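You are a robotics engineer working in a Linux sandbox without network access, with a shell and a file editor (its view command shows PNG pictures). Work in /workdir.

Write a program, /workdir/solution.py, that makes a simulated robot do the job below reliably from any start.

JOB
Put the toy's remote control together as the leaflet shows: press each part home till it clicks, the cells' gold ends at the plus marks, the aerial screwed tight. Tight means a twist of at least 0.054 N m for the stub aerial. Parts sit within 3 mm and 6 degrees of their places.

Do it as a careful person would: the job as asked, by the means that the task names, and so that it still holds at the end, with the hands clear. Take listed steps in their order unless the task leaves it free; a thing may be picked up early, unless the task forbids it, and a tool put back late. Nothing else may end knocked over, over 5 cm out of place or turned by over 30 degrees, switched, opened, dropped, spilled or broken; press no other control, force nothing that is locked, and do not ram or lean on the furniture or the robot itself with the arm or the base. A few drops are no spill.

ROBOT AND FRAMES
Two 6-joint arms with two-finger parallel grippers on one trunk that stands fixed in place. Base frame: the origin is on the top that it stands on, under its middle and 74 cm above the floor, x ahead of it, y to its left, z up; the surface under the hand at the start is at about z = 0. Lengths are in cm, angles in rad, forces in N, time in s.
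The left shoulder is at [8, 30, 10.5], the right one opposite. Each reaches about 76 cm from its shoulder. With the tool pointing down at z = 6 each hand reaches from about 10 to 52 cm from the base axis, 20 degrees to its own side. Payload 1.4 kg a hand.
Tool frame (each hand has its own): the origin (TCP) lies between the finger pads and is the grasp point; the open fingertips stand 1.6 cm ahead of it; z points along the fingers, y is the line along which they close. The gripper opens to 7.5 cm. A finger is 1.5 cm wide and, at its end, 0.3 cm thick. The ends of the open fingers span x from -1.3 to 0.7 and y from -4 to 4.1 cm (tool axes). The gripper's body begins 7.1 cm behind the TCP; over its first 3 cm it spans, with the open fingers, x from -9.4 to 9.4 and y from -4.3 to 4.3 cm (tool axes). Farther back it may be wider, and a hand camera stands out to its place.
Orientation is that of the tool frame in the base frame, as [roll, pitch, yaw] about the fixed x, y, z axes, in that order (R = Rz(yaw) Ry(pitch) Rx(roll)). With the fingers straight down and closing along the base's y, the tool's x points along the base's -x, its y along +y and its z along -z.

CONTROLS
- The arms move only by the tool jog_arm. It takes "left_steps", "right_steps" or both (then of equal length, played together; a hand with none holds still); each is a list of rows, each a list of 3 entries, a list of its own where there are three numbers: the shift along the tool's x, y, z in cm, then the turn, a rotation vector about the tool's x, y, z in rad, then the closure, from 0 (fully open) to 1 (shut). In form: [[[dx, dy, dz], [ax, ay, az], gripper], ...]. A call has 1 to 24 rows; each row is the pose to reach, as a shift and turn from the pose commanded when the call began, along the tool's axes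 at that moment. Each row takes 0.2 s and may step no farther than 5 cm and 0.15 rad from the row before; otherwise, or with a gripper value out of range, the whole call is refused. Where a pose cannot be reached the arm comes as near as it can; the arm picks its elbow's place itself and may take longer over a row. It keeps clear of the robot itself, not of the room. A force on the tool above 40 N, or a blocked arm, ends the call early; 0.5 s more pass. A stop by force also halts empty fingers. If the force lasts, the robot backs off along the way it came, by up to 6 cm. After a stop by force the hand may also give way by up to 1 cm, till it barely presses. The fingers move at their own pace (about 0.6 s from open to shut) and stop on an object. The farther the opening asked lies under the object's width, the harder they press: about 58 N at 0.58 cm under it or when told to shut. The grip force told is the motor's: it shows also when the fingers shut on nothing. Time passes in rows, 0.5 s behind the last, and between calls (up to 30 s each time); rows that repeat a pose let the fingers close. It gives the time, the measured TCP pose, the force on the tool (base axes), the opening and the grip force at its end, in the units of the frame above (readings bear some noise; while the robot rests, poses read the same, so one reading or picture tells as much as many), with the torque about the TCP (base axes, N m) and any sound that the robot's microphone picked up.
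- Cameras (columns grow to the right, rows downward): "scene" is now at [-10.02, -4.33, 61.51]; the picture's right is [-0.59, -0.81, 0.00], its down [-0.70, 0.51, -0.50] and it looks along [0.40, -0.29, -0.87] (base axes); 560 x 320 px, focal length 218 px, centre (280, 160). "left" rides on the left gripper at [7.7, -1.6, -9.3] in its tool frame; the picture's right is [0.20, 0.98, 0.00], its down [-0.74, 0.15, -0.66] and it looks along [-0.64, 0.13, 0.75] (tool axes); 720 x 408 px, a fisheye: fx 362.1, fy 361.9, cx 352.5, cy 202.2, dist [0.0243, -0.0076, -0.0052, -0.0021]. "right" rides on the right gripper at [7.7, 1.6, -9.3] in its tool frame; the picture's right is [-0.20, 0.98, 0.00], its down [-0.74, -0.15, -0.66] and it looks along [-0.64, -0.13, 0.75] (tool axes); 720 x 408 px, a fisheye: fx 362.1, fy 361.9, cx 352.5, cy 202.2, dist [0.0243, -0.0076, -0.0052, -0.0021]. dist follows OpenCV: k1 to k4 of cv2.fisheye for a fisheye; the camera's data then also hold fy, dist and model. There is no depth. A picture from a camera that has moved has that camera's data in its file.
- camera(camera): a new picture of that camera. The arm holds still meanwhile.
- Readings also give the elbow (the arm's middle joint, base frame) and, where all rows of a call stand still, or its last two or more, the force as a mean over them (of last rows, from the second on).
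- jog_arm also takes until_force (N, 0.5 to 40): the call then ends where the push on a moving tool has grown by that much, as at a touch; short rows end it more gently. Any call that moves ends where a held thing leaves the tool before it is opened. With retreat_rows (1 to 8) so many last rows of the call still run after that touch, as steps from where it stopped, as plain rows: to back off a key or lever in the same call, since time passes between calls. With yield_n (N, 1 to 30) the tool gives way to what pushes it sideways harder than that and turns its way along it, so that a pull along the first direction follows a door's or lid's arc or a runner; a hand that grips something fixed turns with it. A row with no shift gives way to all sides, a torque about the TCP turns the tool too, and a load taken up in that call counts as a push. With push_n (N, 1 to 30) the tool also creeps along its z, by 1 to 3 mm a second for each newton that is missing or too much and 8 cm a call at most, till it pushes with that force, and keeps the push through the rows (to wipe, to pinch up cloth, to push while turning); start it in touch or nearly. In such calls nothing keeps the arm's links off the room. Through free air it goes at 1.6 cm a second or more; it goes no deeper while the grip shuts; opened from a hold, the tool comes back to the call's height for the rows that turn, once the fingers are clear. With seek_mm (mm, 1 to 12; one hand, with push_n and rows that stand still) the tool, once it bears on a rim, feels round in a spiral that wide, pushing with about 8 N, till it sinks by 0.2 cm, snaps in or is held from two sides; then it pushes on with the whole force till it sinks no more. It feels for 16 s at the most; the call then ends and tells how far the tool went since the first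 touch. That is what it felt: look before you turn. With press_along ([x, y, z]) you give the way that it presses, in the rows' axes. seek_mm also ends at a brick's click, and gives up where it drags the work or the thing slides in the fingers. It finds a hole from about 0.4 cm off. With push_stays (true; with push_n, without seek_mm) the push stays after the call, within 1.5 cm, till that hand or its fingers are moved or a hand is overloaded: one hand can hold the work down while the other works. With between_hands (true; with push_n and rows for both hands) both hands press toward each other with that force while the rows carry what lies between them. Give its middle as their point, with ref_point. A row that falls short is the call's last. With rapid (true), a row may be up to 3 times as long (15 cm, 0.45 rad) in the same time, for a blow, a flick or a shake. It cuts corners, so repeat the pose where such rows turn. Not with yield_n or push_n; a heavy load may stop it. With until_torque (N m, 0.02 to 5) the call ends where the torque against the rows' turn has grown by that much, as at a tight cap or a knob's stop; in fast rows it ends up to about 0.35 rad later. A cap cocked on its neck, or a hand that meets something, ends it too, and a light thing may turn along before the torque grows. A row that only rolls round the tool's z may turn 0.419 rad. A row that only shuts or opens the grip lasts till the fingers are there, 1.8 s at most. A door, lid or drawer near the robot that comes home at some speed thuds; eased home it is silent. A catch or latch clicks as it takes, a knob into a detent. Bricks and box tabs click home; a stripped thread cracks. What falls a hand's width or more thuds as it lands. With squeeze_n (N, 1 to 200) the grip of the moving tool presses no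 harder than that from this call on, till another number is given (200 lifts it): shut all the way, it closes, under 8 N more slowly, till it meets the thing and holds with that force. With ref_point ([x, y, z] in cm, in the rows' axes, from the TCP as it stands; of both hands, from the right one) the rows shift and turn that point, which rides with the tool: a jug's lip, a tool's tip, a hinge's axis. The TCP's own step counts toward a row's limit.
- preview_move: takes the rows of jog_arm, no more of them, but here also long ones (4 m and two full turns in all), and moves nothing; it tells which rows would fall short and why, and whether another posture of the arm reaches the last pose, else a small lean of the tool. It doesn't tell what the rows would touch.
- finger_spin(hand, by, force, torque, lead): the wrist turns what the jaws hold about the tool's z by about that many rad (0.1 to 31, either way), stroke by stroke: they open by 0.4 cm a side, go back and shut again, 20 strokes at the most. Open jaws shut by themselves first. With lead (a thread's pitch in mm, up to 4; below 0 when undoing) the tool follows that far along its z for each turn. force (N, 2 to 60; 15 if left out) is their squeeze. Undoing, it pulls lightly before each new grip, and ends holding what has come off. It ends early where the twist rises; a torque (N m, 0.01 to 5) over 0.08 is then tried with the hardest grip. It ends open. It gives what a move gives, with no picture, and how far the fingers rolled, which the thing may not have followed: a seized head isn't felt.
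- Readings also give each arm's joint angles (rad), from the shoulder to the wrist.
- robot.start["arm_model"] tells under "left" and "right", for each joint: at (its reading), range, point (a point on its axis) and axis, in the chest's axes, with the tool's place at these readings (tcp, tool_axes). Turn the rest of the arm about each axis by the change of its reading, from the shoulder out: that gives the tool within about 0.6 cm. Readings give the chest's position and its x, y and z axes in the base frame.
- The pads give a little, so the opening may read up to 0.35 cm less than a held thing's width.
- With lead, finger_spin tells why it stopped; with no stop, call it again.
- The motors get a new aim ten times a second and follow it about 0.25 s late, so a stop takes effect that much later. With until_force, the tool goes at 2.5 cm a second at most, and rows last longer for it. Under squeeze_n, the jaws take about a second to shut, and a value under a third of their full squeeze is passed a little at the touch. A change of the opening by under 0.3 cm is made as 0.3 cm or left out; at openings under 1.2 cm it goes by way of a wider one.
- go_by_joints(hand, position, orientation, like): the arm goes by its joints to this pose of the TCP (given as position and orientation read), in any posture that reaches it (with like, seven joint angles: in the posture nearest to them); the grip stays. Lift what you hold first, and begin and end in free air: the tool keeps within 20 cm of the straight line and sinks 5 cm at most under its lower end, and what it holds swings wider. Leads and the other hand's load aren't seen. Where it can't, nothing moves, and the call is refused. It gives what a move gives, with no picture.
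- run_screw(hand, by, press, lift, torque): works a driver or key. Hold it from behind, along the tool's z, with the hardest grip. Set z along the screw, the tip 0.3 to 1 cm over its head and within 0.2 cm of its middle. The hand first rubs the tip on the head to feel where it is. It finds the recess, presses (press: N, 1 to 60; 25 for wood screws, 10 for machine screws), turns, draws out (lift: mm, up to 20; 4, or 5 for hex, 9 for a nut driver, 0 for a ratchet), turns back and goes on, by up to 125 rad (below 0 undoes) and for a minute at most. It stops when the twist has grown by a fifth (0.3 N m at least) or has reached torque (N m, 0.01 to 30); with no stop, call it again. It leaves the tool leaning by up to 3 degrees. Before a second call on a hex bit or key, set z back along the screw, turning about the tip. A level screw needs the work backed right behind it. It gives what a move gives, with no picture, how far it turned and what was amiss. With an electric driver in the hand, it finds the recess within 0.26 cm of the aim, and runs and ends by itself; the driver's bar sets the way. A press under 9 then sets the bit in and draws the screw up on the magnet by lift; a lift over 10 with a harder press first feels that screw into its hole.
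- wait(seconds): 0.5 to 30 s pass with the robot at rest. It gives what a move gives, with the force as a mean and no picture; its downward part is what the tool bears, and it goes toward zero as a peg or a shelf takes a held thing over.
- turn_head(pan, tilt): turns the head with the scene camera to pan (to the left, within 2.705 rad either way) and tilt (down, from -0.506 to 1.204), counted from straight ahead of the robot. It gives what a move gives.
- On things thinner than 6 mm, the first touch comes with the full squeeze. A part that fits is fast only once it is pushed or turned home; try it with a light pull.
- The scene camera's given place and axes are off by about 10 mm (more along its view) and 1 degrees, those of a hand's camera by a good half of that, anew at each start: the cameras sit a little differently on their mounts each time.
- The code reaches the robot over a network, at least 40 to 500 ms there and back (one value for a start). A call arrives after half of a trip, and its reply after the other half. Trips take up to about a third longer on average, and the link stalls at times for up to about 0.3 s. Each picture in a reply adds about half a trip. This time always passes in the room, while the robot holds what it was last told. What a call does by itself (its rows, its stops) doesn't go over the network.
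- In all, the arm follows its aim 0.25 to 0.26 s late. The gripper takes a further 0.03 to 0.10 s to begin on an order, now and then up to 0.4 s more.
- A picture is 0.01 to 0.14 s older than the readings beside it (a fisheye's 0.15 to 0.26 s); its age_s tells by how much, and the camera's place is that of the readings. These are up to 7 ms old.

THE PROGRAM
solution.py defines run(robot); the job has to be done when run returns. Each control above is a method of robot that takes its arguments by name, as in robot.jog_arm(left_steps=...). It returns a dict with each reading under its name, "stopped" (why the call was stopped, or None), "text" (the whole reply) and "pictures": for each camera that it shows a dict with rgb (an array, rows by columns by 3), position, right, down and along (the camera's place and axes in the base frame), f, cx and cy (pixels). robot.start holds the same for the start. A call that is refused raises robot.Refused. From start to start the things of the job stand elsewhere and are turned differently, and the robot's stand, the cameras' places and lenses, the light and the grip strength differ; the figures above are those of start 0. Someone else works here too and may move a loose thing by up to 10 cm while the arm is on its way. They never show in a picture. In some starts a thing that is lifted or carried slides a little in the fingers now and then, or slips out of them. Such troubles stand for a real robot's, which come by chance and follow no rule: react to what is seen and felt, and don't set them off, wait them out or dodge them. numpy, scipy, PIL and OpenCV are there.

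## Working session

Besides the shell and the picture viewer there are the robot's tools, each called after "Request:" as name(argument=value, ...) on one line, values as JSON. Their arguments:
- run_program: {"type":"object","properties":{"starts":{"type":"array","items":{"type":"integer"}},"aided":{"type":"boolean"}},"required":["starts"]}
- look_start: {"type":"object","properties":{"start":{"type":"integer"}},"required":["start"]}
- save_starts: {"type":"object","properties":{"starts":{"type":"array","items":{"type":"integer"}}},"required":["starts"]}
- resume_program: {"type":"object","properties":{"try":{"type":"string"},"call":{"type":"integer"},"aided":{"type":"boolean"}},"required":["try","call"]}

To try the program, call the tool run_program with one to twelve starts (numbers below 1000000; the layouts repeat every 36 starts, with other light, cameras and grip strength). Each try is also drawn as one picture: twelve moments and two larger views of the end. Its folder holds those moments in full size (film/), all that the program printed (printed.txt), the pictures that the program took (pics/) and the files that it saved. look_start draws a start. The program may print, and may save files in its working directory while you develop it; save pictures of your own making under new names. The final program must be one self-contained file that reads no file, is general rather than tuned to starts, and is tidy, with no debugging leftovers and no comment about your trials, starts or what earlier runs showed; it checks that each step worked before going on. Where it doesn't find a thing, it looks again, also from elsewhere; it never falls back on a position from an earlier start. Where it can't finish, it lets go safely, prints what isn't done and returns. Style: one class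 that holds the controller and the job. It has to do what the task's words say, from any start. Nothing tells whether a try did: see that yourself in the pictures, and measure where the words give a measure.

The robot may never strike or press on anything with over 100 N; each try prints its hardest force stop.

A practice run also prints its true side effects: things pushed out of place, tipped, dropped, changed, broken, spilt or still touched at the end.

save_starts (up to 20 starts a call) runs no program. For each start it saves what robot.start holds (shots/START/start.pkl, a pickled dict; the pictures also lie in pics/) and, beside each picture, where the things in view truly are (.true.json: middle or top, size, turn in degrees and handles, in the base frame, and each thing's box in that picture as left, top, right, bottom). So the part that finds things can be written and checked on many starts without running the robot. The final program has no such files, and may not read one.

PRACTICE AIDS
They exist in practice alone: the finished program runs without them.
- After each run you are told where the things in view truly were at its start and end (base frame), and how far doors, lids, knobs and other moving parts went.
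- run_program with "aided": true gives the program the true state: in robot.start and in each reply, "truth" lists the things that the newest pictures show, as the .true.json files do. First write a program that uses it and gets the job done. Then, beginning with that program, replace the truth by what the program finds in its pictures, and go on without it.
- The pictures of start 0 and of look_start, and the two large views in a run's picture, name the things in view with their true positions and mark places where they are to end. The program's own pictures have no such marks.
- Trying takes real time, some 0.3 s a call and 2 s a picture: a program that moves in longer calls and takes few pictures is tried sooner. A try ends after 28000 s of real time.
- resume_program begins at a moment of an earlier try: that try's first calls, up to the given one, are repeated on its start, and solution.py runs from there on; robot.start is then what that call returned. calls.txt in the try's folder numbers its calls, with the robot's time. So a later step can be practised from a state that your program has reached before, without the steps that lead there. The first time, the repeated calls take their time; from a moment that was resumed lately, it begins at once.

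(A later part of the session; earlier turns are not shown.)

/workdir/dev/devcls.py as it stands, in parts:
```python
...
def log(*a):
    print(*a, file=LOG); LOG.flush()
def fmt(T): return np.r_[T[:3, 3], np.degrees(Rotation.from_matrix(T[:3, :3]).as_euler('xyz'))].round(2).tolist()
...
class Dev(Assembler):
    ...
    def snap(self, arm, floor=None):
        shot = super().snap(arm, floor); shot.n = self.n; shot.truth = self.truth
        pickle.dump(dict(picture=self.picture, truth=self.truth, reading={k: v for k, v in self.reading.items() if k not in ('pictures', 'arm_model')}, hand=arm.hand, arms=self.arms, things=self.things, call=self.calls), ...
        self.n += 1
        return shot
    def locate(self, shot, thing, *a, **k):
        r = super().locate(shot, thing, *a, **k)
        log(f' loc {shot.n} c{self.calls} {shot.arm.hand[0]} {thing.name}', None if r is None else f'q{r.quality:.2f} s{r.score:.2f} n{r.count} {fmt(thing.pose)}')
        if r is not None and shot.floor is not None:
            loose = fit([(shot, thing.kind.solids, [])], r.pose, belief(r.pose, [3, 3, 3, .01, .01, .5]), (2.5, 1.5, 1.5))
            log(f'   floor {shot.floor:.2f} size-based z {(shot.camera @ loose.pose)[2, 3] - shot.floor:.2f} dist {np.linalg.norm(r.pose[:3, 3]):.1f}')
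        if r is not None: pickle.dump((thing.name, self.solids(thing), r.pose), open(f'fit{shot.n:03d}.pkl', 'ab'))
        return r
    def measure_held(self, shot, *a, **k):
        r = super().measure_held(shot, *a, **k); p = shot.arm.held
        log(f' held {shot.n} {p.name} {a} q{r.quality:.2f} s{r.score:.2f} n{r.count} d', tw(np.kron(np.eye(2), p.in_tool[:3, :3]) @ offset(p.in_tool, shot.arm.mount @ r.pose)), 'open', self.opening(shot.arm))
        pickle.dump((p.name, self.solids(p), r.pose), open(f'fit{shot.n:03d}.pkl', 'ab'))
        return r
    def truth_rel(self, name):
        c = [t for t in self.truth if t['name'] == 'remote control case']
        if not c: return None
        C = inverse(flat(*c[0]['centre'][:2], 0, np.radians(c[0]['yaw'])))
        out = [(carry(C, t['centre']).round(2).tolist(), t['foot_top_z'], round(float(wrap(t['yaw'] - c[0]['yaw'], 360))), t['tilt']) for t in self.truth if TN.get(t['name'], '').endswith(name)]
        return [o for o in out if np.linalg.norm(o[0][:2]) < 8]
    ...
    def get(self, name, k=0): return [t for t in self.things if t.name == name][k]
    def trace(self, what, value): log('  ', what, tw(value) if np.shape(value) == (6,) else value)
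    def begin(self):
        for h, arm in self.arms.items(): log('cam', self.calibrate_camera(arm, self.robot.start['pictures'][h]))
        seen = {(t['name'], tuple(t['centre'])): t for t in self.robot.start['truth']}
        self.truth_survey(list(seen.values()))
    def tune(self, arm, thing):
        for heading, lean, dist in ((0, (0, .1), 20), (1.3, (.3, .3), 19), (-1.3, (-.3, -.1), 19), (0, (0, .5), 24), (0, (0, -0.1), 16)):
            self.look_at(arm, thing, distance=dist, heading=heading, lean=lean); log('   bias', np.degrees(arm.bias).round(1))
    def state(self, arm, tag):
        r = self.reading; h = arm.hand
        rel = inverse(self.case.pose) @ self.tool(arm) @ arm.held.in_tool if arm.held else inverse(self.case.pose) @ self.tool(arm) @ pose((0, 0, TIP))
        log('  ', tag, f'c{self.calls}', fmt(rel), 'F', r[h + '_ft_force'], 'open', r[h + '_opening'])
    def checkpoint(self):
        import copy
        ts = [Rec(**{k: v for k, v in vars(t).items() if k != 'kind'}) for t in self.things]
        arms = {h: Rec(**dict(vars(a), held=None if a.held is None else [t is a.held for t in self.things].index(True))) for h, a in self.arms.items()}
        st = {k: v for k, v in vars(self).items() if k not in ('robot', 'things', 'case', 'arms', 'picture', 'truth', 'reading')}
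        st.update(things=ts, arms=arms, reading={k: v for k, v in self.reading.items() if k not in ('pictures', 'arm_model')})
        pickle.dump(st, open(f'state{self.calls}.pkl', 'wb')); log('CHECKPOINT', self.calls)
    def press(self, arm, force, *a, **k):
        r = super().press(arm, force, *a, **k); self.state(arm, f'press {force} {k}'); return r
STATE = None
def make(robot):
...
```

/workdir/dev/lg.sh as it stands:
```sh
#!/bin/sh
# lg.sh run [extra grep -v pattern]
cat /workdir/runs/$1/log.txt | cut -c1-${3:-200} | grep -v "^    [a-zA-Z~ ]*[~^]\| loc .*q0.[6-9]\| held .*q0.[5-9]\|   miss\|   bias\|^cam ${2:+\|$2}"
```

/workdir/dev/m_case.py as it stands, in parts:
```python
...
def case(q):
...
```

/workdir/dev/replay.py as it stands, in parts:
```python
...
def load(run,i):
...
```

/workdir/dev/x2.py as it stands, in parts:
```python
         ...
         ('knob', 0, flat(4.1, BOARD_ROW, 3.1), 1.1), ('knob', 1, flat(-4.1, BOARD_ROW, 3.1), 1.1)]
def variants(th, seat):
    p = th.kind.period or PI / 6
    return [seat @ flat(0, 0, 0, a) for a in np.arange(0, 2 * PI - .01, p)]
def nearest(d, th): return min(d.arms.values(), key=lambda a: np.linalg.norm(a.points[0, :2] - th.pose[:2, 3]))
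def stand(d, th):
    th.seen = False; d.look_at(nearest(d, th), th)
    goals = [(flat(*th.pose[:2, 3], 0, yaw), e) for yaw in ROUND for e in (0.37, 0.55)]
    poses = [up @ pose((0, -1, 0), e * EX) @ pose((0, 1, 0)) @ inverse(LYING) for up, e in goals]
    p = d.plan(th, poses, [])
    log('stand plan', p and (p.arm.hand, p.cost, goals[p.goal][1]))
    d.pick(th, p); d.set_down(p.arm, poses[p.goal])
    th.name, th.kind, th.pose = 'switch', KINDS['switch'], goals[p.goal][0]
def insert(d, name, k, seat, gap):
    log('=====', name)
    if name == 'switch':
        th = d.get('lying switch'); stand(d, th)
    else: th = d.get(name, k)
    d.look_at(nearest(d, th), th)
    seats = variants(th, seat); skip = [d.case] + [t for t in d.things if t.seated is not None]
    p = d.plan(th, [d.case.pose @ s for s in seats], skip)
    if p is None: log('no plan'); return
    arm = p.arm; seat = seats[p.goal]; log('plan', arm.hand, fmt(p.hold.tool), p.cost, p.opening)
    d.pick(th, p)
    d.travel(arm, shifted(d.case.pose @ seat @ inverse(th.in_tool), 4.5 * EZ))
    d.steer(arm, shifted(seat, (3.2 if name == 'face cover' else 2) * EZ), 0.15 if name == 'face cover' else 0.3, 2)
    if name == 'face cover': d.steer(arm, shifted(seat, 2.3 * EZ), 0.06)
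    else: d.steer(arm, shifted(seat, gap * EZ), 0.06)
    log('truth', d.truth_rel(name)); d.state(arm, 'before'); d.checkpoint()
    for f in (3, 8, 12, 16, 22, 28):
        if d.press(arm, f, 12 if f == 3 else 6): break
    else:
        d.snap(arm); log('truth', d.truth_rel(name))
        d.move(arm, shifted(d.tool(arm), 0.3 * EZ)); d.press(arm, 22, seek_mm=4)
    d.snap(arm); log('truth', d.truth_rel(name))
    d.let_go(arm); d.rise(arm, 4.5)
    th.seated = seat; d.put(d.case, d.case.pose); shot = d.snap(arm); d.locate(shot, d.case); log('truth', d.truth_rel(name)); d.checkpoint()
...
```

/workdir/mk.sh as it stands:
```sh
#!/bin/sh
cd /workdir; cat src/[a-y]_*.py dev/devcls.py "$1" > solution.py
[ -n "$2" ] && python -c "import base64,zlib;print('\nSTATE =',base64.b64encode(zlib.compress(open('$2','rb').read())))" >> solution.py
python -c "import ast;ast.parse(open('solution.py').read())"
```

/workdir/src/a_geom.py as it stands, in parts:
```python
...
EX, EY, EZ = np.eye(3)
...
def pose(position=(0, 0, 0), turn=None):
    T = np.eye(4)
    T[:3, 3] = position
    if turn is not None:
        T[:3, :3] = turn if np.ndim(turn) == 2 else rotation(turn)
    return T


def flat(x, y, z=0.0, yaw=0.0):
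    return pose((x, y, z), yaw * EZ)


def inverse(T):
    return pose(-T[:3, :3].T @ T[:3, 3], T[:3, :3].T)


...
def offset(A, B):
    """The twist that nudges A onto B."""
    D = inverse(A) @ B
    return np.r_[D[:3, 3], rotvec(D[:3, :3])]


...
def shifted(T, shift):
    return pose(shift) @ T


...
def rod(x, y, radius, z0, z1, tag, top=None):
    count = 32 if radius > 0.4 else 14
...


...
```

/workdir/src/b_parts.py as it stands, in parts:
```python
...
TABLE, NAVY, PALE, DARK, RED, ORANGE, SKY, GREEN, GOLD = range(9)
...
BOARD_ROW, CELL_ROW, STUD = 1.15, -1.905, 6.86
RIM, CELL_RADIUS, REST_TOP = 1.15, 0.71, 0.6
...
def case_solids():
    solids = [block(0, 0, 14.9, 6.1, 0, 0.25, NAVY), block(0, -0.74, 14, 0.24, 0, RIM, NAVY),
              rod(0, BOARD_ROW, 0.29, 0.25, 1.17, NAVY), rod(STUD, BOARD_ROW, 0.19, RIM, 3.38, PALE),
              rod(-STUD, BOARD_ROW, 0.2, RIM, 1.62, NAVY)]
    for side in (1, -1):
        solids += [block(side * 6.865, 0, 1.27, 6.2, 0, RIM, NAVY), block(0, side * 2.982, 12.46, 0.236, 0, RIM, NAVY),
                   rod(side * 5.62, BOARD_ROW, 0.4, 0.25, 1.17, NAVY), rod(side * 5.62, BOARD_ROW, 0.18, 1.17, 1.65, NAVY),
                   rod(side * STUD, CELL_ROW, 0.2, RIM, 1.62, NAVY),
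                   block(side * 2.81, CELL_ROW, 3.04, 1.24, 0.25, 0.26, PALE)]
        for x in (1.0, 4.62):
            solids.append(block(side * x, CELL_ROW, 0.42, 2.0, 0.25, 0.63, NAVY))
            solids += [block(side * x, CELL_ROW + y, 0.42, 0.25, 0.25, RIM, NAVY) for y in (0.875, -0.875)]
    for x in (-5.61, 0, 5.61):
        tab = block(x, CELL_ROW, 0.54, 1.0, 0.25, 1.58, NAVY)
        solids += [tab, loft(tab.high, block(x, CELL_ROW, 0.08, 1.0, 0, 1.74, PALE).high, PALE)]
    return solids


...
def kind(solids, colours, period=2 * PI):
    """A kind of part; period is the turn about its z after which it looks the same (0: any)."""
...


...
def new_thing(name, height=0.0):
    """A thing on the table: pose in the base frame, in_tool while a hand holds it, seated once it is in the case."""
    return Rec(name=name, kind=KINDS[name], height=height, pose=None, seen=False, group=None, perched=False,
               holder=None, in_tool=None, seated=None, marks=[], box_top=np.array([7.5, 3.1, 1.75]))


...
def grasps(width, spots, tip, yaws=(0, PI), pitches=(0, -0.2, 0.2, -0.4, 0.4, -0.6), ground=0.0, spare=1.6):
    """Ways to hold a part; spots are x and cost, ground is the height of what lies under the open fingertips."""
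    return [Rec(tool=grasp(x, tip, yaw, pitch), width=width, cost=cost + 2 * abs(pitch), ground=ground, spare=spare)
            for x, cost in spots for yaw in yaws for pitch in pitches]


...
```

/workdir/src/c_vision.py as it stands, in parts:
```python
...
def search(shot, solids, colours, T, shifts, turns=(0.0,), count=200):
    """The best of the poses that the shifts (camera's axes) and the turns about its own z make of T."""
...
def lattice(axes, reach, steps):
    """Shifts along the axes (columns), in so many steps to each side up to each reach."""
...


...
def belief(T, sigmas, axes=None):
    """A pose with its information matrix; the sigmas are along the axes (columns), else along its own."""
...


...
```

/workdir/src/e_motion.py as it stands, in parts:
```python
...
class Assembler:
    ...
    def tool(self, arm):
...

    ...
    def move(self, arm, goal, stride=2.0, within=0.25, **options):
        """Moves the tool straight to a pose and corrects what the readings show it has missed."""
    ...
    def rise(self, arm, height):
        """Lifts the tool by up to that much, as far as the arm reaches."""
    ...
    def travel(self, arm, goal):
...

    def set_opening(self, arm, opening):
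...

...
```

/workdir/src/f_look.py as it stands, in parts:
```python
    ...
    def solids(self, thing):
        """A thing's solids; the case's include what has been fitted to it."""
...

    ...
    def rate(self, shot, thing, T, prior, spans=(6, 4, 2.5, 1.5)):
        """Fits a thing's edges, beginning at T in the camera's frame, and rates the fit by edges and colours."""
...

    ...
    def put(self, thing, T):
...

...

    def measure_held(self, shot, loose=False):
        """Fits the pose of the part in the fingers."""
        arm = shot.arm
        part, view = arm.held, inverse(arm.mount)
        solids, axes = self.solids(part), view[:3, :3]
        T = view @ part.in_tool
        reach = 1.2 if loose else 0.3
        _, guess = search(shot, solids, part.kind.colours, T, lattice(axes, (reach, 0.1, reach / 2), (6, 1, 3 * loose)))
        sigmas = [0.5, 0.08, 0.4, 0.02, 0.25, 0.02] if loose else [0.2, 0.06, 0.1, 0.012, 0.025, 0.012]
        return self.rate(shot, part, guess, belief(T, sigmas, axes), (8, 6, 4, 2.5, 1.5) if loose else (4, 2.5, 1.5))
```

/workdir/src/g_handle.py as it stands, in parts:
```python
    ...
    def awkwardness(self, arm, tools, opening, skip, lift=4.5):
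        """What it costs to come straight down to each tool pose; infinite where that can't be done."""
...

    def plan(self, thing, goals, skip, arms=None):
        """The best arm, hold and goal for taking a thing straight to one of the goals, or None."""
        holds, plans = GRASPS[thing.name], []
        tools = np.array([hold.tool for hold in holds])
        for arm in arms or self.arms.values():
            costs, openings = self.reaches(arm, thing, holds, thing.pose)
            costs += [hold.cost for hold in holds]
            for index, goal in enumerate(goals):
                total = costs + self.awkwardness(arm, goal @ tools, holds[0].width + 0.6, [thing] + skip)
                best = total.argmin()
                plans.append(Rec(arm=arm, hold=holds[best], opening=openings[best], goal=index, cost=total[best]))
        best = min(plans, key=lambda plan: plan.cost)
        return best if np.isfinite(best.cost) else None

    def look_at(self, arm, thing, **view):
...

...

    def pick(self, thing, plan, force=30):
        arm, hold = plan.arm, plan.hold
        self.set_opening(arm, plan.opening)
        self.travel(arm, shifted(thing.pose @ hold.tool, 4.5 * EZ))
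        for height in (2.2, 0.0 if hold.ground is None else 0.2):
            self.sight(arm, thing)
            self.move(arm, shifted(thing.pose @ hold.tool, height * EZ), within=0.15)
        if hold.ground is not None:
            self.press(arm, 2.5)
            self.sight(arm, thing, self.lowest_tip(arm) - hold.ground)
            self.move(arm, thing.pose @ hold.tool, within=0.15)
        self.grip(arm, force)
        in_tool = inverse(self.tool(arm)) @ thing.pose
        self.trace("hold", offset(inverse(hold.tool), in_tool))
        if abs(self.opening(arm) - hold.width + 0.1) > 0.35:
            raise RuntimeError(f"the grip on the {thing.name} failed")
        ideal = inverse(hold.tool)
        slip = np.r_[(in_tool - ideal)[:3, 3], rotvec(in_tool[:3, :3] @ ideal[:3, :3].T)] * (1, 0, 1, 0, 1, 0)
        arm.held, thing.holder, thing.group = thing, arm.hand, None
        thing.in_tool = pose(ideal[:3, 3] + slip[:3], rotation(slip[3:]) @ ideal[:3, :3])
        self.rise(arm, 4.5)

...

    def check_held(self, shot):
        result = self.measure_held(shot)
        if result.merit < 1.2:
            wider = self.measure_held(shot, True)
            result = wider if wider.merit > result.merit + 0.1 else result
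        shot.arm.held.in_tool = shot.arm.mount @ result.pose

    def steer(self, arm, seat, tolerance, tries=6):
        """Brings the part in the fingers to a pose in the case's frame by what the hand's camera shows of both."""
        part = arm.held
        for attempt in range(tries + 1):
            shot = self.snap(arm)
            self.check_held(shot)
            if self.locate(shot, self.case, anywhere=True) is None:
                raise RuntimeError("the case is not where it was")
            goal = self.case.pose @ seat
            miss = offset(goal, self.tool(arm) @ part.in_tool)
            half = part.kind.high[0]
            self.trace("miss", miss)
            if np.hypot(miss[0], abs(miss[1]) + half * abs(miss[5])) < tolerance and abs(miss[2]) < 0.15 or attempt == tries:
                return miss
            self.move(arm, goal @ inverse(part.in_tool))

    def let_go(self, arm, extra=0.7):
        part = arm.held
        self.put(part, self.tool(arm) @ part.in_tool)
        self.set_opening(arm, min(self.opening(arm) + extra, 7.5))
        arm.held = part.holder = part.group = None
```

```bash
cd /workdir && export OMP_NUM_THREADS=1 && python - <<'E'
s=open('src/f_look.py').read()
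a=s.index("    def measure_held(")
s=s[:a]+'''    def measure_held(self, shot, loose=False):
        """Fits the pose of the part in the fingers, which is near its anchor unless it has slid."""
        arm = shot.arm
        part, view = arm.held, inverse(arm.mount)
        axes = view[:3, :3]
        T = view @ part.in_tool
        if not loose:
            pitch = 0.03 if part.kind.high[0] > 2 else 0.008
            return self.rate(shot, part, T, belief(view @ part.anchor, [0.15, 0.06, 0.02, 0.008, pitch, 0.012], axes), (4, 2.5, 1.5))
        _, guess = search(shot, self.solids(part), part.kind.colours, T, lattice(axes, (1.2, 0.1, 0.6), (8, 1, 3)))
        return self.rate(shot, part, guess, belief(T, [0.5, 0.08, 0.3, 0.02, 0.2, 0.02], axes), (8, 6, 4, 2.5, 1.5))
'''
open('src/f_look.py','w').write(s)
s=open('src/b_parts.py').read()
s=s.replace("holder=None, in_tool=None,","holder=None, in_tool=None, anchor=None,")
s=s.replace("rod(side * 5.62, BOARD_ROW, 0.18, 1.17, 1.65, NAVY)","rod(side * 5.62, BOARD_ROW, 0.18, 1.17, 1.7, NAVY)")
s+='''

def place(name, x, y, z, rim, entered, free=False):
    """A part's place in the case. Off its place it comes to rest rim above it; below entered it is on its pins."""
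    return Rec(name=name, pose=flat(x, y, z), rim=rim, entered=entered, free=free)


PLACES = [place("board", 0, BOARD_ROW, 1.17, 0.6, 0.38),
          place("switch", 4.1, BOARD_ROW, 1.33, 0.55, 0.36), place("switch", -4.1, BOARD_ROW, 1.33, 0.55, 0.36),
          place("button", 0, BOARD_ROW, 1.33, 0.55, 0.36), place("module", -1.9, BOARD_ROW, 1.33, 0.55, 0.36),
          place("face cover", 0, 1.18, RIM, 2.25, 0.38),
          place("knob", 4.1, BOARD_ROW, 3.1, 0.85, 0.6, True), place("knob", -4.1, BOARD_ROW, 3.1, 0.85, 0.6, True)]
TAPS = [(0, 0)] * 3 + [(0.13, 0), (-0.13, 0), (0, 0.12), (0, -0.12), (0.24, 0), (-0.24, 0)]
'''
s=s.replace("cost=cost + 2 * abs(pitch)","cost=cost + 3 * abs(pitch)")
open('src/b_parts.py','w').write(s)
s=open('src/g_handle.py').read()
s=s.replace("def plan(self, thing, goals, skip, arms=None):","def plan(self, thing, goals, skip, arms=None, across=None):")
s=s.replace('''                total = costs + self.awkwardness(arm, goal @ tools, holds[0].width + 0.6, [thing] + skip)
''','''                total = costs if across is None else np.where(abs((goal @ tools)[:, :3, 1] @ across) > 0.98, costs, np.inf)
                able = np.isfinite(total)
                if not able.any():
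                    continue
                total = total.copy()
                total[able] += self.awkwardness(arm, goal @ tools[able], holds[0].width + 0.6, [thing] + skip)
''')
s=s.replace('''        best = min(plans, key=lambda plan: plan.cost)
        return best if np.isfinite(best.cost) else None''','''        return min([plan for plan in plans if np.isfinite(plan.cost)], key=lambda plan: plan.cost, default=None)''')
s=s.replace("def pick(self, thing, plan, force=30):","def pick(self, thing, plan, force=55):")
s=s.replace("        thing.in_tool = pose(ideal[:3, 3]","        thing.in_tool = thing.anchor = pose(ideal[:3, 3]")
a=s.index("    def check_held(")
s=s[:a]+'''    def check_held(self, shot):
        part = shot.arm.held
        if self.opening(shot.arm) < 0.6:
            raise RuntimeError(f"the {part.name} has slipped out")
        result = self.measure_held(shot)
        if result.merit < 1.2:
            wider = self.measure_held(shot, True)
            if wider.merit > result.merit + 0.15:
                result, part.anchor = wider, shot.arm.mount @ wider.pose
        part.in_tool = shot.arm.mount @ result.pose

    def compare(self, arm, seat):
        """How far the part in the fingers is from a pose in the case's frame, by one picture of both."""
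        shot = self.snap(arm)
        self.check_held(shot)
        if self.locate(shot, self.case, anywhere=True) is None:
            raise RuntimeError("the case is not where it was")
        miss = offset(self.case.pose @ seat, self.tool(arm) @ arm.held.in_tool)
        self.trace("miss", miss)
        return miss

    def steer(self, arm, seat, tolerance, tries):
        for _ in range(tries):
            miss = self.compare(arm, seat)
            if np.hypot(miss[0], abs(miss[1]) + arm.held.kind.high[0] * abs(miss[5])) < tolerance and abs(miss[2]) < 0.15:
                return
            self.move(arm, self.case.pose @ seat @ inverse(arm.held.in_tool))

    def learn_depth(self, arm, excess):
        """The part bore on something that much earlier than expected: it lies farther along the line of sight."""
        part = arm.held
        sight = part.in_tool[:3, 3] - arm.mount[:3, 3]
        part.in_tool = part.anchor = shifted(part.in_tool, sight * excess / -(self.tool(arm)[2, :3] @ sight))

    def insert(self, arm, place, seat):
        """Taps the part on its place till it sinks onto its pins, and presses it till it clicks."""
        part = arm.held
        self.travel(arm, shifted(self.case.pose @ seat @ inverse(part.in_tool), max(4.5, place.rim + 3) * EZ))
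        self.steer(arm, shifted(seat, (place.rim + 1.2) * EZ), 0.3, 2)
        for number, (along, across) in enumerate(TAPS):
            axes = (inverse(self.case.pose) @ self.tool(arm))[:2, :2]
            self.steer(arm, shifted(seat, (*axes @ (along, across), place.rim + 0.25)), 0.06, 4)
            self.press(arm, 3, 6 + int(4 * place.rim))
            height = self.compare(arm, seat)[2]
            if height < place.entered or number % 3 == 2:
                if any(self.press(arm, force) for force in (14, 20, 27)):
                    return True
                self.press(arm, 3)
                height = self.compare(arm, seat)[2]
            self.move(arm, shifted(self.tool(arm), (place.rim + 0.35 - min(height, place.rim)) * EZ))
            if part.kind.high[0] < 2:
                self.learn_depth(arm, np.clip(0.7 * (height - place.rim), -0.2, 0.3))
        return False

    def let_go(self, arm, extra=0.7):
        part = arm.held
        self.put(part, self.tool(arm) @ part.in_tool)
        opening = min(self.opening(arm) + extra, 7.5)
        for _ in range(3):
            if not self.set_opening(arm, opening)["stopped"] and self.opening(arm) > opening - 0.3:
                break
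        arm.held = part.holder = part.group = None
'''
open('src/g_handle.py','w').write(s)
s=open('dev/x2.py').read()
a=s.index("def insert(")
s=s[s.index("def variants"):a]+'''def insert(d, pl):
    name = pl.name; log('=====', name)
    if name == 'switch':
        th = d.get('lying switch'); stand(d, th)
    else: th = [t for t in d.things if t.name == name and t.seated is None][0]
    d.look_at(nearest(d, th), th)
    seats = variants(th, pl.pose); skip = [d.case] + [t for t in d.things if t.seated is not None]
    p = d.plan(th, [d.case.pose @ s for s in seats], skip, across=None if pl.free else d.case.pose[:3, 1])
    if p is None: log('no plan'); return
    arm = p.arm; seat = seats[p.goal]; log('plan', arm.hand, fmt(p.hold.tool), p.cost, p.opening)
    d.pick(th, p); d.checkpoint()
    if not d.insert(arm, pl, seat): raise RuntimeError('no snap')
    d.press(arm, 1.5); d.let_go(arm); d.rise(arm, 4.5)
    th.seated = seat; d.put(d.case, d.case.pose); shot = d.snap(arm); d.locate(shot, d.case); log('truth', d.truth_rel(name)); d.checkpoint()
def run(robot):
    d, fresh = make(robot)
    try:
        d.begin()
        for arm in d.arms.values(): d.tune(arm, d.case)
        for pl in PLACES:
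            for k in range(2):
                try: insert(d, pl); break
                except RuntimeError as e:
                    log('ERR', e)
                    if 'slipped' not in str(e): raise
                    arm = [a for a in d.arms.values() if a.held][0]; th = arm.held; old = th.pose; d.let_go(arm, 4); th.pose = old; th.seen = False
                    if th.name == 'switch': raise
    except Exception: log(traceback.format_exc())
'''
open('dev/x2.py','w').write(s)
s=open('dev/devcls.py').read()
s=s.replace("    def checkpoint(self):","""    def compare(self, arm, seat):
        m = super().compare(arm, seat)
        if getattr(self, 'pressed', -9) == self.calls - 1: self.state(arm, 'TAP'); log('      truth', self.truth_rel(arm.held.name))
        return m
    def checkpoint(self):""")
s=s.replace("r = super().press(arm, force, *a, **k); self.state","r = super().press(arm, force, *a, **k); self.pressed = self.calls; self.state")
s=s.replace("""        log('  ', tag, f'c{self.calls}', fmt(rel), 'F', r[h + '_ft_force'], 'open', r[h + '_opening'])""","""        log('  ', tag, f'c{self.calls}', *np.round(fmt(rel), 2), 'F', *r[h + '_ft_force'], 'o', r[h + '_opening'])""")
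s=s.replace("f'press {force} {k}'","f'press {force}'")
open('dev/devcls.py','w').write(s)
E
./mk.sh dev/x2.py; (python dev/mock.py 21 & python dev/mock.py 25; wait); grep -E "Error|line|no plan" /tmp/mock/21/log.txt /tmp/mock/25/log.txt | cut -c1-200
```

```text
mock 25 done in 40 s; robot time 226
mock 21 done in 42 s; robot time 221
```

Request:
run_program(starts=[21,25], aided=true)

```text
start 21: the program ran to its end; ended at 145 s after 90 calls; force stops 0; side effects: none; picture: runs/020_start21/film.png
truly, at the start (base frame, cm): remote control case middle [19.9, -3.0, 1.7], turned 104.0 degrees; horn button middle [24.1, -41.9, 0.9], turned 22.0 degrees; battery cell middle [23.8, 32.0, 0.7], turned 5.0 degrees; battery cell middle [16.3, 16.6, 0.7], turned -86.0 degrees; circuit board middle [32.7, 20.0, 2.0], turned -90.0 degrees; lever switch middle [18.0, -19.3, 1.0], turned -115.0 degrees; lever switch middle [29.6, -9.3, 1.0], turned -160.0 degrees; radio module middle [25.8, -16.1, 0.5], turned 62.0 degrees; face cover middle [40.4, -31.8, 0.7], turned -4.0 degrees; lever knob middle [22.4, -22.7, 0.6], turned -48.0 degrees; lever knob middle [24.3, -31.2, 0.6], turned 77.0 degrees; stub aerial middle [26.5, 13.2, 4.2], turned -90.0 degrees; battery cover middle [41.7, 2.2, 0.6], turned 75.0 degrees; parts rest middle [29.5, 19.0, 0.8], turned -90.0 degrees; remote control leaflet middle [60.8, -5.5, 13.3], turned -87.0 degrees; core pin holder middle [31.0, 71.5, 1.0], turned -90.0 degrees
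truly, at the end (base frame, cm): remote control case middle [19.4, 2.5, 1.7], turned 107.0 degrees; horn button middle [24.1, -41.9, 0.9], turned 22.0 degrees; battery cell middle [23.8, 32.0, 0.7], turned 5.0 degrees; battery cell middle [16.3, 16.6, 0.7], turned -86.0 degrees; circuit board middle [18.3, 2.1, 1.7], turned 107.0 degrees; lever switch middle [16.4, -21.6, 1.0], turned 26.0 degrees; lever switch middle [29.6, -9.3, 1.0], turned -160.0 degrees; radio module middle [25.8, -16.1, 0.5], turned 62.0 degrees; lever knob middle [22.4, -22.7, 0.6], turned -48.0 degrees; lever knob middle [24.3, -31.2, 0.6], turned 77.0 degrees; stub aerial middle [26.5, 13.2, 4.2], turned -90.0 degrees; battery cover middle [41.7, 2.2, 0.6], turned 75.0 degrees; parts rest middle [29.5, 19.0, 0.8], turned -90.0 degrees; remote control leaflet middle [60.8, -5.5, 13.3], turned -87.0 degrees

start 25: the program ran to its end; ended at 190 s after 181 calls; force stops 0; side effects: rc board is still touched; picture: runs/020_start25/film.png
truly, at the start (base frame, cm): remote control case middle [32.3, 6.2, 1.7], turned -4.0 degrees; horn button middle [37.1, -27.5, 0.9], turned -15.0 degrees; battery cell middle [16.2, 31.4, 0.7], turned -97.0 degrees; battery cell middle [23.2, 28.0, 0.7], turned -129.0 degrees; circuit board middle [39.9, 28.1, 2.0], turned -86.0 degrees; lever switch middle [26.0, -36.6, 1.0], turned 26.0 degrees; lever switch middle [45.4, -3.3, 1.0], turned -114.0 degrees; radio module middle [16.6, -20.1, 0.5], turned 58.0 degrees; face cover middle [17.8, -0.4, 0.7], turned -85.0 degrees; lever knob middle [28.5, -1.9, 0.6], turned -68.0 degrees; lever knob middle [37.9, -17.6, 0.6], turned 11.0 degrees; stub aerial middle [34.2, 21.0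, 4.2], turned -86.0 degrees; battery cover middle [39.4, -9.2, 0.6], turned -175.0 degrees; parts rest middle [36.8, 26.9, 0.8], turned -86.0 degrees; remote control leaflet middle [60.9, -6.9, 13.3], turned -89.0 degrees
truly, at the end (base frame, cm): remote control case middle [32.3, 6.2, 1.7], turned -4.0 degrees; horn button middle [37.1, -27.5, 0.9], turned -15.0 degrees; battery cell middle [16.2, 31.4, 0.7], turned -97.0 degrees; battery cell middle [23.2, 28.0, 0.7], turned -129.0 degrees; circuit board middle [32.8, 7.4, 2.4], turned -4.0 degrees; lever switch middle [26.0, -36.6, 1.0], turned 26.0 degrees; lever switch middle [45.4, -3.3, 1.0], turned -114.0 degrees; radio module middle [16.6, -20.1, 0.5], turned 58.0 degrees; face cover middle [17.8, -0.4, 0.7], turned -85.0 degrees; lever knob middle [28.5, -1.9, 0.6], turned -68.0 degrees; lever knob middle [37.9, -17.6, 0.6], turned 11.0 degrees; stub aerial middle [34.2, 21.0, 4.2], turned -86.0 degrees; battery cover middle [39.4, -9.2, 0.6], turned -175.0 degrees; parts rest middle [36.8, 26.9, 0.8], turned -86.0 degrees; remote control leaflet middle [60.9, -6.9, 13.3], turned -89.0 degrees
```

```bash
cd /workdir && for s in 21 25; do dev/lg.sh 020_start$s "press 2.5\|plan \|grip c\|press 3 " 150; done
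```

```text
===== board
   floor 1.26 size-based z -0.05 dist 15.0
   hold [0.02, 0.04, -0.06] [-0.1, -0.0, -0.2]
CHECKPOINT 38
   TAP c57 0.01 1.14 1.28 0.34 0.3 -0.26 F 0.7 0.3 3.0 o 1.7
      truth [([0.03, 1.14, 1.9], [1.3, 2.4], 0, 0)]
   press 14 c58 0.01 1.12 1.2 0.22 0.59 -0.21 F 0.2 -2.0 10.6 o 1.7
   !! 59 None ['heard: snap']
   press 20 c59 -0.01 1.15 1.05 0.22 0.81 -0.15 F -1.1 -1.8 20.0 o 1.7
   press 1.5 c60 -0.01 1.13 1.13 0.22 0.82 -0.27 F -0.6 0.3 6.0 o 1.7
truth [([-0.06, 1.17, 1.7], [1.2, 2.3], 0, 0)]
CHECKPOINT 64
===== switch
   hold [-0.02, 0.01, 0.14] [0.2, 0.2, 0.5]
   !! 78 stopped in row 10 (right hand): the held thing left the tool; the commanded pose is now the measured one ['stopped in row 10 (right hand): th
 loc 24 c87 r switch None
 loc 25 c90 r switch None
ERR the switch is not where it was
Traceback (most recent call last):
  File "solution.py", line 1412, in run
    try: insert(d, pl); break
  File "solution.py", line 1401, in insert
    d.pick(th, p); d.checkpoint()
  File "solution.py", line 1200, in pick
    self.sight(arm, thing)
  File "solution.py", line 1190, in sight
    raise RuntimeError(f"the {thing.name} is not where it was")
RuntimeError: the switch is not where it was

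===== board
   floor 1.44 size-based z -0.06 dist 13.2
   hold [0.08, 0.04, 0.1] [0.1, -0.1, -0.2]
CHECKPOINT 36
   TAP c52 0.16 1.09 1.76 -0.33 -0.31 -0.01 F 1.2 -0.1 2.7 o 1.68
      truth [([0.22, 1.12, 2.4], [1.8, 2.9], 0, 1)]
   TAP c64 0.08 1.03 1.76 0.29 -0.38 0.11 F 0.8 0.0 3.9 o 1.68
      truth [([0.13, 1.01, 2.4], [1.8, 2.9], 0, 1)]
   TAP c77 -0.13 1.23 1.77 -0.47 -0.17 0.29 F 1.0 -1.6 4.0 o 1.68
      truth [([-0.08, 1.2, 2.4], [1.8, 3.0], 0, 1)]
   press 14 c78 -0.14 1.22 1.65 -0.7 -0.34 0.29 F 2.8 -0.8 9.5 o 1.68
   press 20 c79 -0.18 1.16 1.57 -1.51 -0.42 0.19 F 1.1 1.1 15.1 o 1.68
   press 27 c80 -0.19 1.14 1.43 -2.32 -0.8 0.31 F 1.2 2.1 21.9 o 1.68
   TAP c82 -0.13 1.23 1.71 -2.41 -0.69 0.33 F -2.4 3.0 8.5 o 1.68
      truth [([-0.08, 1.2, 2.3], [1.7, 2.9], 0, 3)]
   TAP c97 -0.2 1.19 1.75 0.04 -0.34 0.09 F 0.2 0.7 2.2 o 1.68
      truth [([-0.18, 1.19, 2.4], [1.8, 2.9], 0, 1)]
   TAP c111 0.15 1.13 1.76 0.15 -0.27 0.06 F 0.5 -0.7 3.4 o 1.68
      truth [([0.12, 1.21, 2.4], [1.8, 3.0], 0, 1)]
   TAP c125 0.02 1.3 1.76 0.04 -0.19 -0.33 F -0.3 -0.5 3.2 o 1.68
      truth [([0.01, 1.3, 2.4], [1.8, 3.0], 0, 1)]
   press 14 c126 0.05 1.31 1.69 -0.2 -0.35 -0.22 F 3.6 -2.0 9.8 o 1.68
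   press 20 c127 -0.03 1.2 1.54 -0.95 -0.85 -0.33 F 1.3 0.8 14.7 o 1.68
   press 27 c128 -0.05 1.16 1.45 -1.7 -0.88 -0.44 F 0.5 1.2 22.6 o 1.68
   TAP c130 0.02 1.29 1.7 -2.09 -0.8 -0.27 F -2.8 1.4 7.5 o 1.68
      truth [([0.01, 1.3, 2.3], [1.7, 2.9], 0, 3)]
   TAP c145 -0.0 1.0 1.8 0.5 0.03 -0.06 F 1.2 0.3 3.5 o 1.68
      truth [([0.03, 1.0, 2.4], [1.8, 3.0], 0, 1)]
   TAP c159 -0.12 1.02 1.79 0.27 -0.08 -0.08 F 0.3 -0.6 3.6 o 1.68
      truth [([-0.08, 1.1, 2.4], [1.8, 3.0], 0, 1)]
   TAP c172 0.43 1.17 1.73 0.16 -0.42 0.13 F -0.2 -0.4 3.3 o 1.68
      truth [([0.42, 1.23, 2.3], [1.8, 2.9], 0, 1)]
   press 14 c173 0.46 1.16 1.65 -0.02 -0.71 0.18 F 2.3 -0.2 11.6 o 1.68
   press 20 c174 0.44 1.13 1.55 -0.78 -1.14 0.18 F 1.3 0.7 15.6 o 1.68
   press 27 c175 0.45 1.09 1.43 -1.07 -1.36 0.18 F 1.3 0.9 22.6 o 1.68
   TAP c177 0.43 1.18 1.71 -0.86 -0.59 0.34 F -1.9 0.9 6.7 o 1.68
      truth [([0.42, 1.23, 2.3], [1.8, 2.9], 0, 2)]
ERR no snap
Traceback (most recent call last):
  File "solution.py", line 1412, in run
    try: insert(d, pl); break
  File "solution.py", line 1402, in insert
    if not d.insert(arm, pl, seat): raise RuntimeError('no snap')
RuntimeError: no snap
```

```bash
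cd /workdir && export OMP_NUM_THREADS=1 && grep "miss\|TAP" runs/020_start25/log.txt | head -40 | cut -c1-90; cat dev/sweep.py; python - <<'E'
import pickle,numpy as np
np.set_printoptions(suppress=True,linewidth=200,precision=3)
D=pickle.load(open('dev/sweep_21.pkl','rb')); print(type(D),len(D)); print(D[0] if isinstance(D,list) else list(D)[:5])
E
ls runs/009_start21 runs/010_start21 runs/011_start21 | head -60; sed -n '/^def run/,$p' runs/010_start21/solution.py
```

```text
   miss [0.48, 0.43, 3.34] [0.2, -0.7, -0.6]
   miss [-0.02, -0.09, 0.05] [0.4, 0.0, 0.2]
   miss [-0.02, -0.09, 1.0] [0.4, -0.0, 0.2]
   miss [-0.12, -0.12, -0.16] [0.6, 0.0, -0.2]
   miss [-0.02, 0.02, -0.27] [0.1, 0.1, -0.0]
   miss [-0.02, 0.05, 0.02] [-0.5, 0.1, 0.0]
   miss [0.16, -0.06, 0.59] [-0.3, -0.3, -0.0]
   TAP c52 0.16 1.09 1.76 -0.33 -0.31 -0.01 F 1.2 -0.1 2.7 o 1.68
   miss [0.13, -0.04, -0.19] [-0.2, -0.3, -0.0]
   miss [0.14, -0.05, -0.12] [-0.3, -0.3, -0.0]
   miss [-0.04, 0.08, 0.16] [-0.1, 0.3, -0.0]
   miss [0.01, 0.02, 0.04] [-0.3, -0.0, 0.4]
   miss [0.08, -0.12, 0.59] [0.3, -0.4, 0.1]
   TAP c64 0.08 1.03 1.76 0.29 -0.38 0.11 F 0.8 0.0 3.9 o 1.68
   miss [0.06, -0.1, -0.1] [0.6, -0.2, 0.0]
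   miss [0.0, -0.1, -0.08] [0.3, 0.1, -0.4]
   miss [0.05, -0.06, -0.07] [0.1, -0.0, -0.3]
   miss [0.08, -0.0, 0.04] [-0.7, -0.2, -0.1]
   miss [-0.13, 0.08, 0.6] [-0.5, -0.2, 0.3]
   TAP c77 -0.13 1.23 1.77 -0.47 -0.17 0.29 F 1.0 -1.6 4.0 o 1.68
   miss [-0.13, 0.08, 0.54] [-2.4, -0.7, 0.3]
   TAP c82 -0.13 1.23 1.71 -2.41 -0.69 0.33 F -2.4 3.0 8.5 o 1.68
   miss [0.05, -0.02, -0.34] [-1.5, -0.6, 0.2]
   miss [0.1, 0.04, -0.23] [-0.3, 0.6, -0.1]
   miss [0.06, 0.03, -0.27] [0.4, 0.3, -0.2]
   miss [0.11, -0.04, 0.04] [0.1, 0.0, 0.0]
   miss [-0.2, 0.04, 0.58] [0.0, -0.3, 0.1]
   TAP c97 -0.2 1.19 1.75 0.04 -0.34 0.09 F 0.2 0.7 2.2 o 1.68
   miss [-0.23, -0.13, 0.23] [0.4, -0.2, 0.2]
   miss [-0.02, -0.02, 0.22] [-0.7, -0.4, -0.5]
   miss [0.08, -0.04, -0.05] [0.1, -0.0, -0.2]
   miss [0.03, -0.03, -0.13] [-0.0, -0.0, 0.0]
   miss [0.15, -0.02, 0.59] [0.1, -0.3, 0.1]
   TAP c111 0.15 1.13 1.76 0.15 -0.27 0.06 F 0.5 -0.7 3.4 o 1.68
   miss [0.21, -0.18, 0.08] [0.0, -0.0, 0.0]
   miss [0.03, -0.07, -0.03] [-0.1, -0.0, 0.1]
   miss [-0.14, 0.03, -0.02] [-0.0, -0.1, 0.1]
   miss [-0.11, 0.05, -0.02] [-0.1, -0.1, 0.1]
   miss [0.02, 0.15, 0.59] [0.0, -0.2, -0.3]
   TAP c125 0.02 1.3 1.76 0.04 -0.19 -0.33 F -0.3 -0.5 3.2 o 1.68
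exec(open("/workdir/dev/m_all.py").read().rsplit("if __name__",1)[0])
sys.path.insert(0,'/workdir/dev'); from kin import Arm
run=sys.argv[1]; s=int(run.split('start')[1]); st=pickle.load(open(f'shots/{s}/start.pkl','rb')); arm=Arm(st['arm_model']['right'],np.array([0,0,10.5]))
M=case(PC); out=[]; prev=None
for f,h,p,D in snaps('sweep',[run]):
    C=camera_of(p); tool=tool_of(D['prev'],h); fg=[(fing(7.5),inverse(C)@tool)]
    W=true_pose([t for t in D['r']['truth'] if 'case' in t['name']][0])
    T=coarse(p,M,inverse(C)@W,fg)[1] if prev is None else inverse(C)@prev
    T,q=refine(p,M,T,fg,Ws=(5,4,3,2,1.5,1.5)); prev=C@T
    qr=arm.ik(tool[:3,3],tool[:3,:3],np.array(D['prev']['right_joint angles'])[Arm.IDX])[0]; qc=arm.ik(*D['cmd'][h],qr)[0]
    out.append(dict(T=T,q=q,qr=qr,qc=qc,W=W,mount=inverse(tool)@C,q3=np.array(D['prev']['right_joint angles'])[Arm.IDX]))
pickle.dump(out,open(f'dev/sweep_{s}.pkl','wb'))
np.set_printoptions(linewidth=200,suppress=True)
for j in range(6):
    G=out[13*j:13*j+13]; cam=[g['W']@inverse(g['T']) for g in G]; P,A=arm.fk(G[0]['qr'],True)[2:]
    # true joint change from the case's shift in the picture
    tj=[]
    for g,c in zip(G,cam):
        def f(d):
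            q=g['qr'].copy(); q[j]+=d[0]
            pred=inverse(pose(*arm.fk(q))@g['mount'])@pose(*arm.fk(G[0]['qr']))@g['mount']@G[0]['T']
            return offset(pred,g['T'])*[1,1,.3,2,2,5]
        tj.append(least_squares(f,[0.]).x[0])
    print(j,'read-cmd',np.degrees([g['qr'][j]-g['qc'][j] for g in G]).round(2)); print('  true-read',np.degrees(tj).round(2),'q',min(g['q'] for g in G).round(2))
<class 'list'> 78
{'T': array([[ 0.98 , -0.197,  0.029, -1.036],
       [-0.167, -0.732,  0.661, -3.883],
       [-0.109, -0.652, -0.75 , 18.374],
       [ 0.   ,  0.   ,  0.   ,  1.   ]]), 'q': np.float64(0.8368146214099217), 'qr': array([1.003, 0.258, 1.774, 1.107, 1.565, 0.754]), 'qc': array([1.006, 0.261, 1.777, 1.104, 1.571, 0.753]), 'W': array([[-0.242, -0.97 ,  0.   , 19.9  ],
       [ 0.97 , -0.242,  0.   , -3.   ],
       [ 0.   ,  0.   ,  1.   ,  0.   ],
       [ 0.   ,  0.   ,  0.   ,  1.   ]]), 'mount': array([[-0.202, -0.738, -0.644,  7.773],
       [ 0.979, -0.153, -0.132,  1.533],
       [-0.001, -0.657,  0.754, -9.306],
       [ 0.   ,  0.   ,  0.   ,  1.   ]]), 'q3': array([1.004, 0.257, 1.775, 1.107, 1.566, 0.754])}
runs/009_start21:
calls.txt
film
film.png
pics
printed.txt
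snap000_right_x.pkl
snap001_right_sweep.pkl
snap002_right_sweep.pkl
snap003_right_sweep.pkl
snap004_right_sweep.pkl
snap005_right_sweep.pkl
snap006_right_sweep.pkl
snap007_right_sweep.pkl
snap008_right_sweep.pkl
snap009_right_sweep.pkl
snap010_right_sweep.pkl
snap011_right_sweep.pkl
snap012_right_sweep.pkl
snap013_right_sweep.pkl
snap014_right_sweep.pkl
snap015_right_sweep.pkl
snap016_right_sweep.pkl
snap017_right_sweep.pkl
snap018_right_sweep.pkl
snap019_right_sweep.pkl
snap020_right_sweep.pkl
snap021_right_sweep.pkl
snap022_right_sweep.pkl
snap023_right_sweep.pkl
snap024_right_sweep.pkl
snap025_right_sweep.pkl
snap026_right_sweep.pkl
snap027_right_sweep.pkl
snap028_right_sweep.pkl
snap029_right_sweep.pkl
snap030_right_sweep.pkl
snap031_right_sweep.pkl
snap032_right_sweep.pkl
snap033_right_sweep.pkl
snap034_right_sweep.pkl
snap035_right_sweep.pkl
snap036_right_sweep.pkl
snap037_right_sweep.pkl
snap038_right_sweep.pkl
snap039_right_sweep.pkl
snap040_right_sweep.pkl
snap041_right_sweep.pkl
snap042_right_sweep.pkl
snap043_right_sweep.pkl
snap044_right_sweep.pkl
snap045_right_sweep.pkl
snap046_right_sweep.pkl
snap047_right_sweep.pkl
snap048_right_sweep.pkl
snap049_right_sweep.pkl
snap050_right_sweep.pkl
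snap051_right_sweep.pkl
snap052_right_sweep.pkl
snap053_right_sweep.pkl
def run(robot):
    r=robot.start; h='right'; A=arm_of(r['arm_model'][h],np.array([0,0,10.5])); log=[]
    aim=backward(A,tool_of(r,h))
    def play(qs,tag):
        nonlocal aim,r
        T=forward(A,aim); rows=[]
        for q in qs:
            o=offset(T,forward(A,q)); rows.append([o[:3].tolist(),o[3:].tolist(),0.])
        r=robot.jog_arm(right_steps=rows); aim=qs[-1]
        log.append((tag,aim,backward(A,tool_of(r,h)),np.array(r[h+'_joint angles'])[JOINTS],r['t'],r[h+'_ft_force']))
    goal=backward(A,pose((24,-4,9),rotation(0.2*EZ)@DOWN))
    play(list(np.linspace(aim,goal,16)[1:]),'go')
    for step,n in ((0.001,22),(0.003,8)):
      for sg in (1,-1,1):
        for i in range(n): play([aim+sg*step*np.array([1,1,-1,1,1,1])],f'{step}')
    for i in range(4): play([aim]*5,'hold')
    pickle.dump(log,open('log.pkl','wb'))
```

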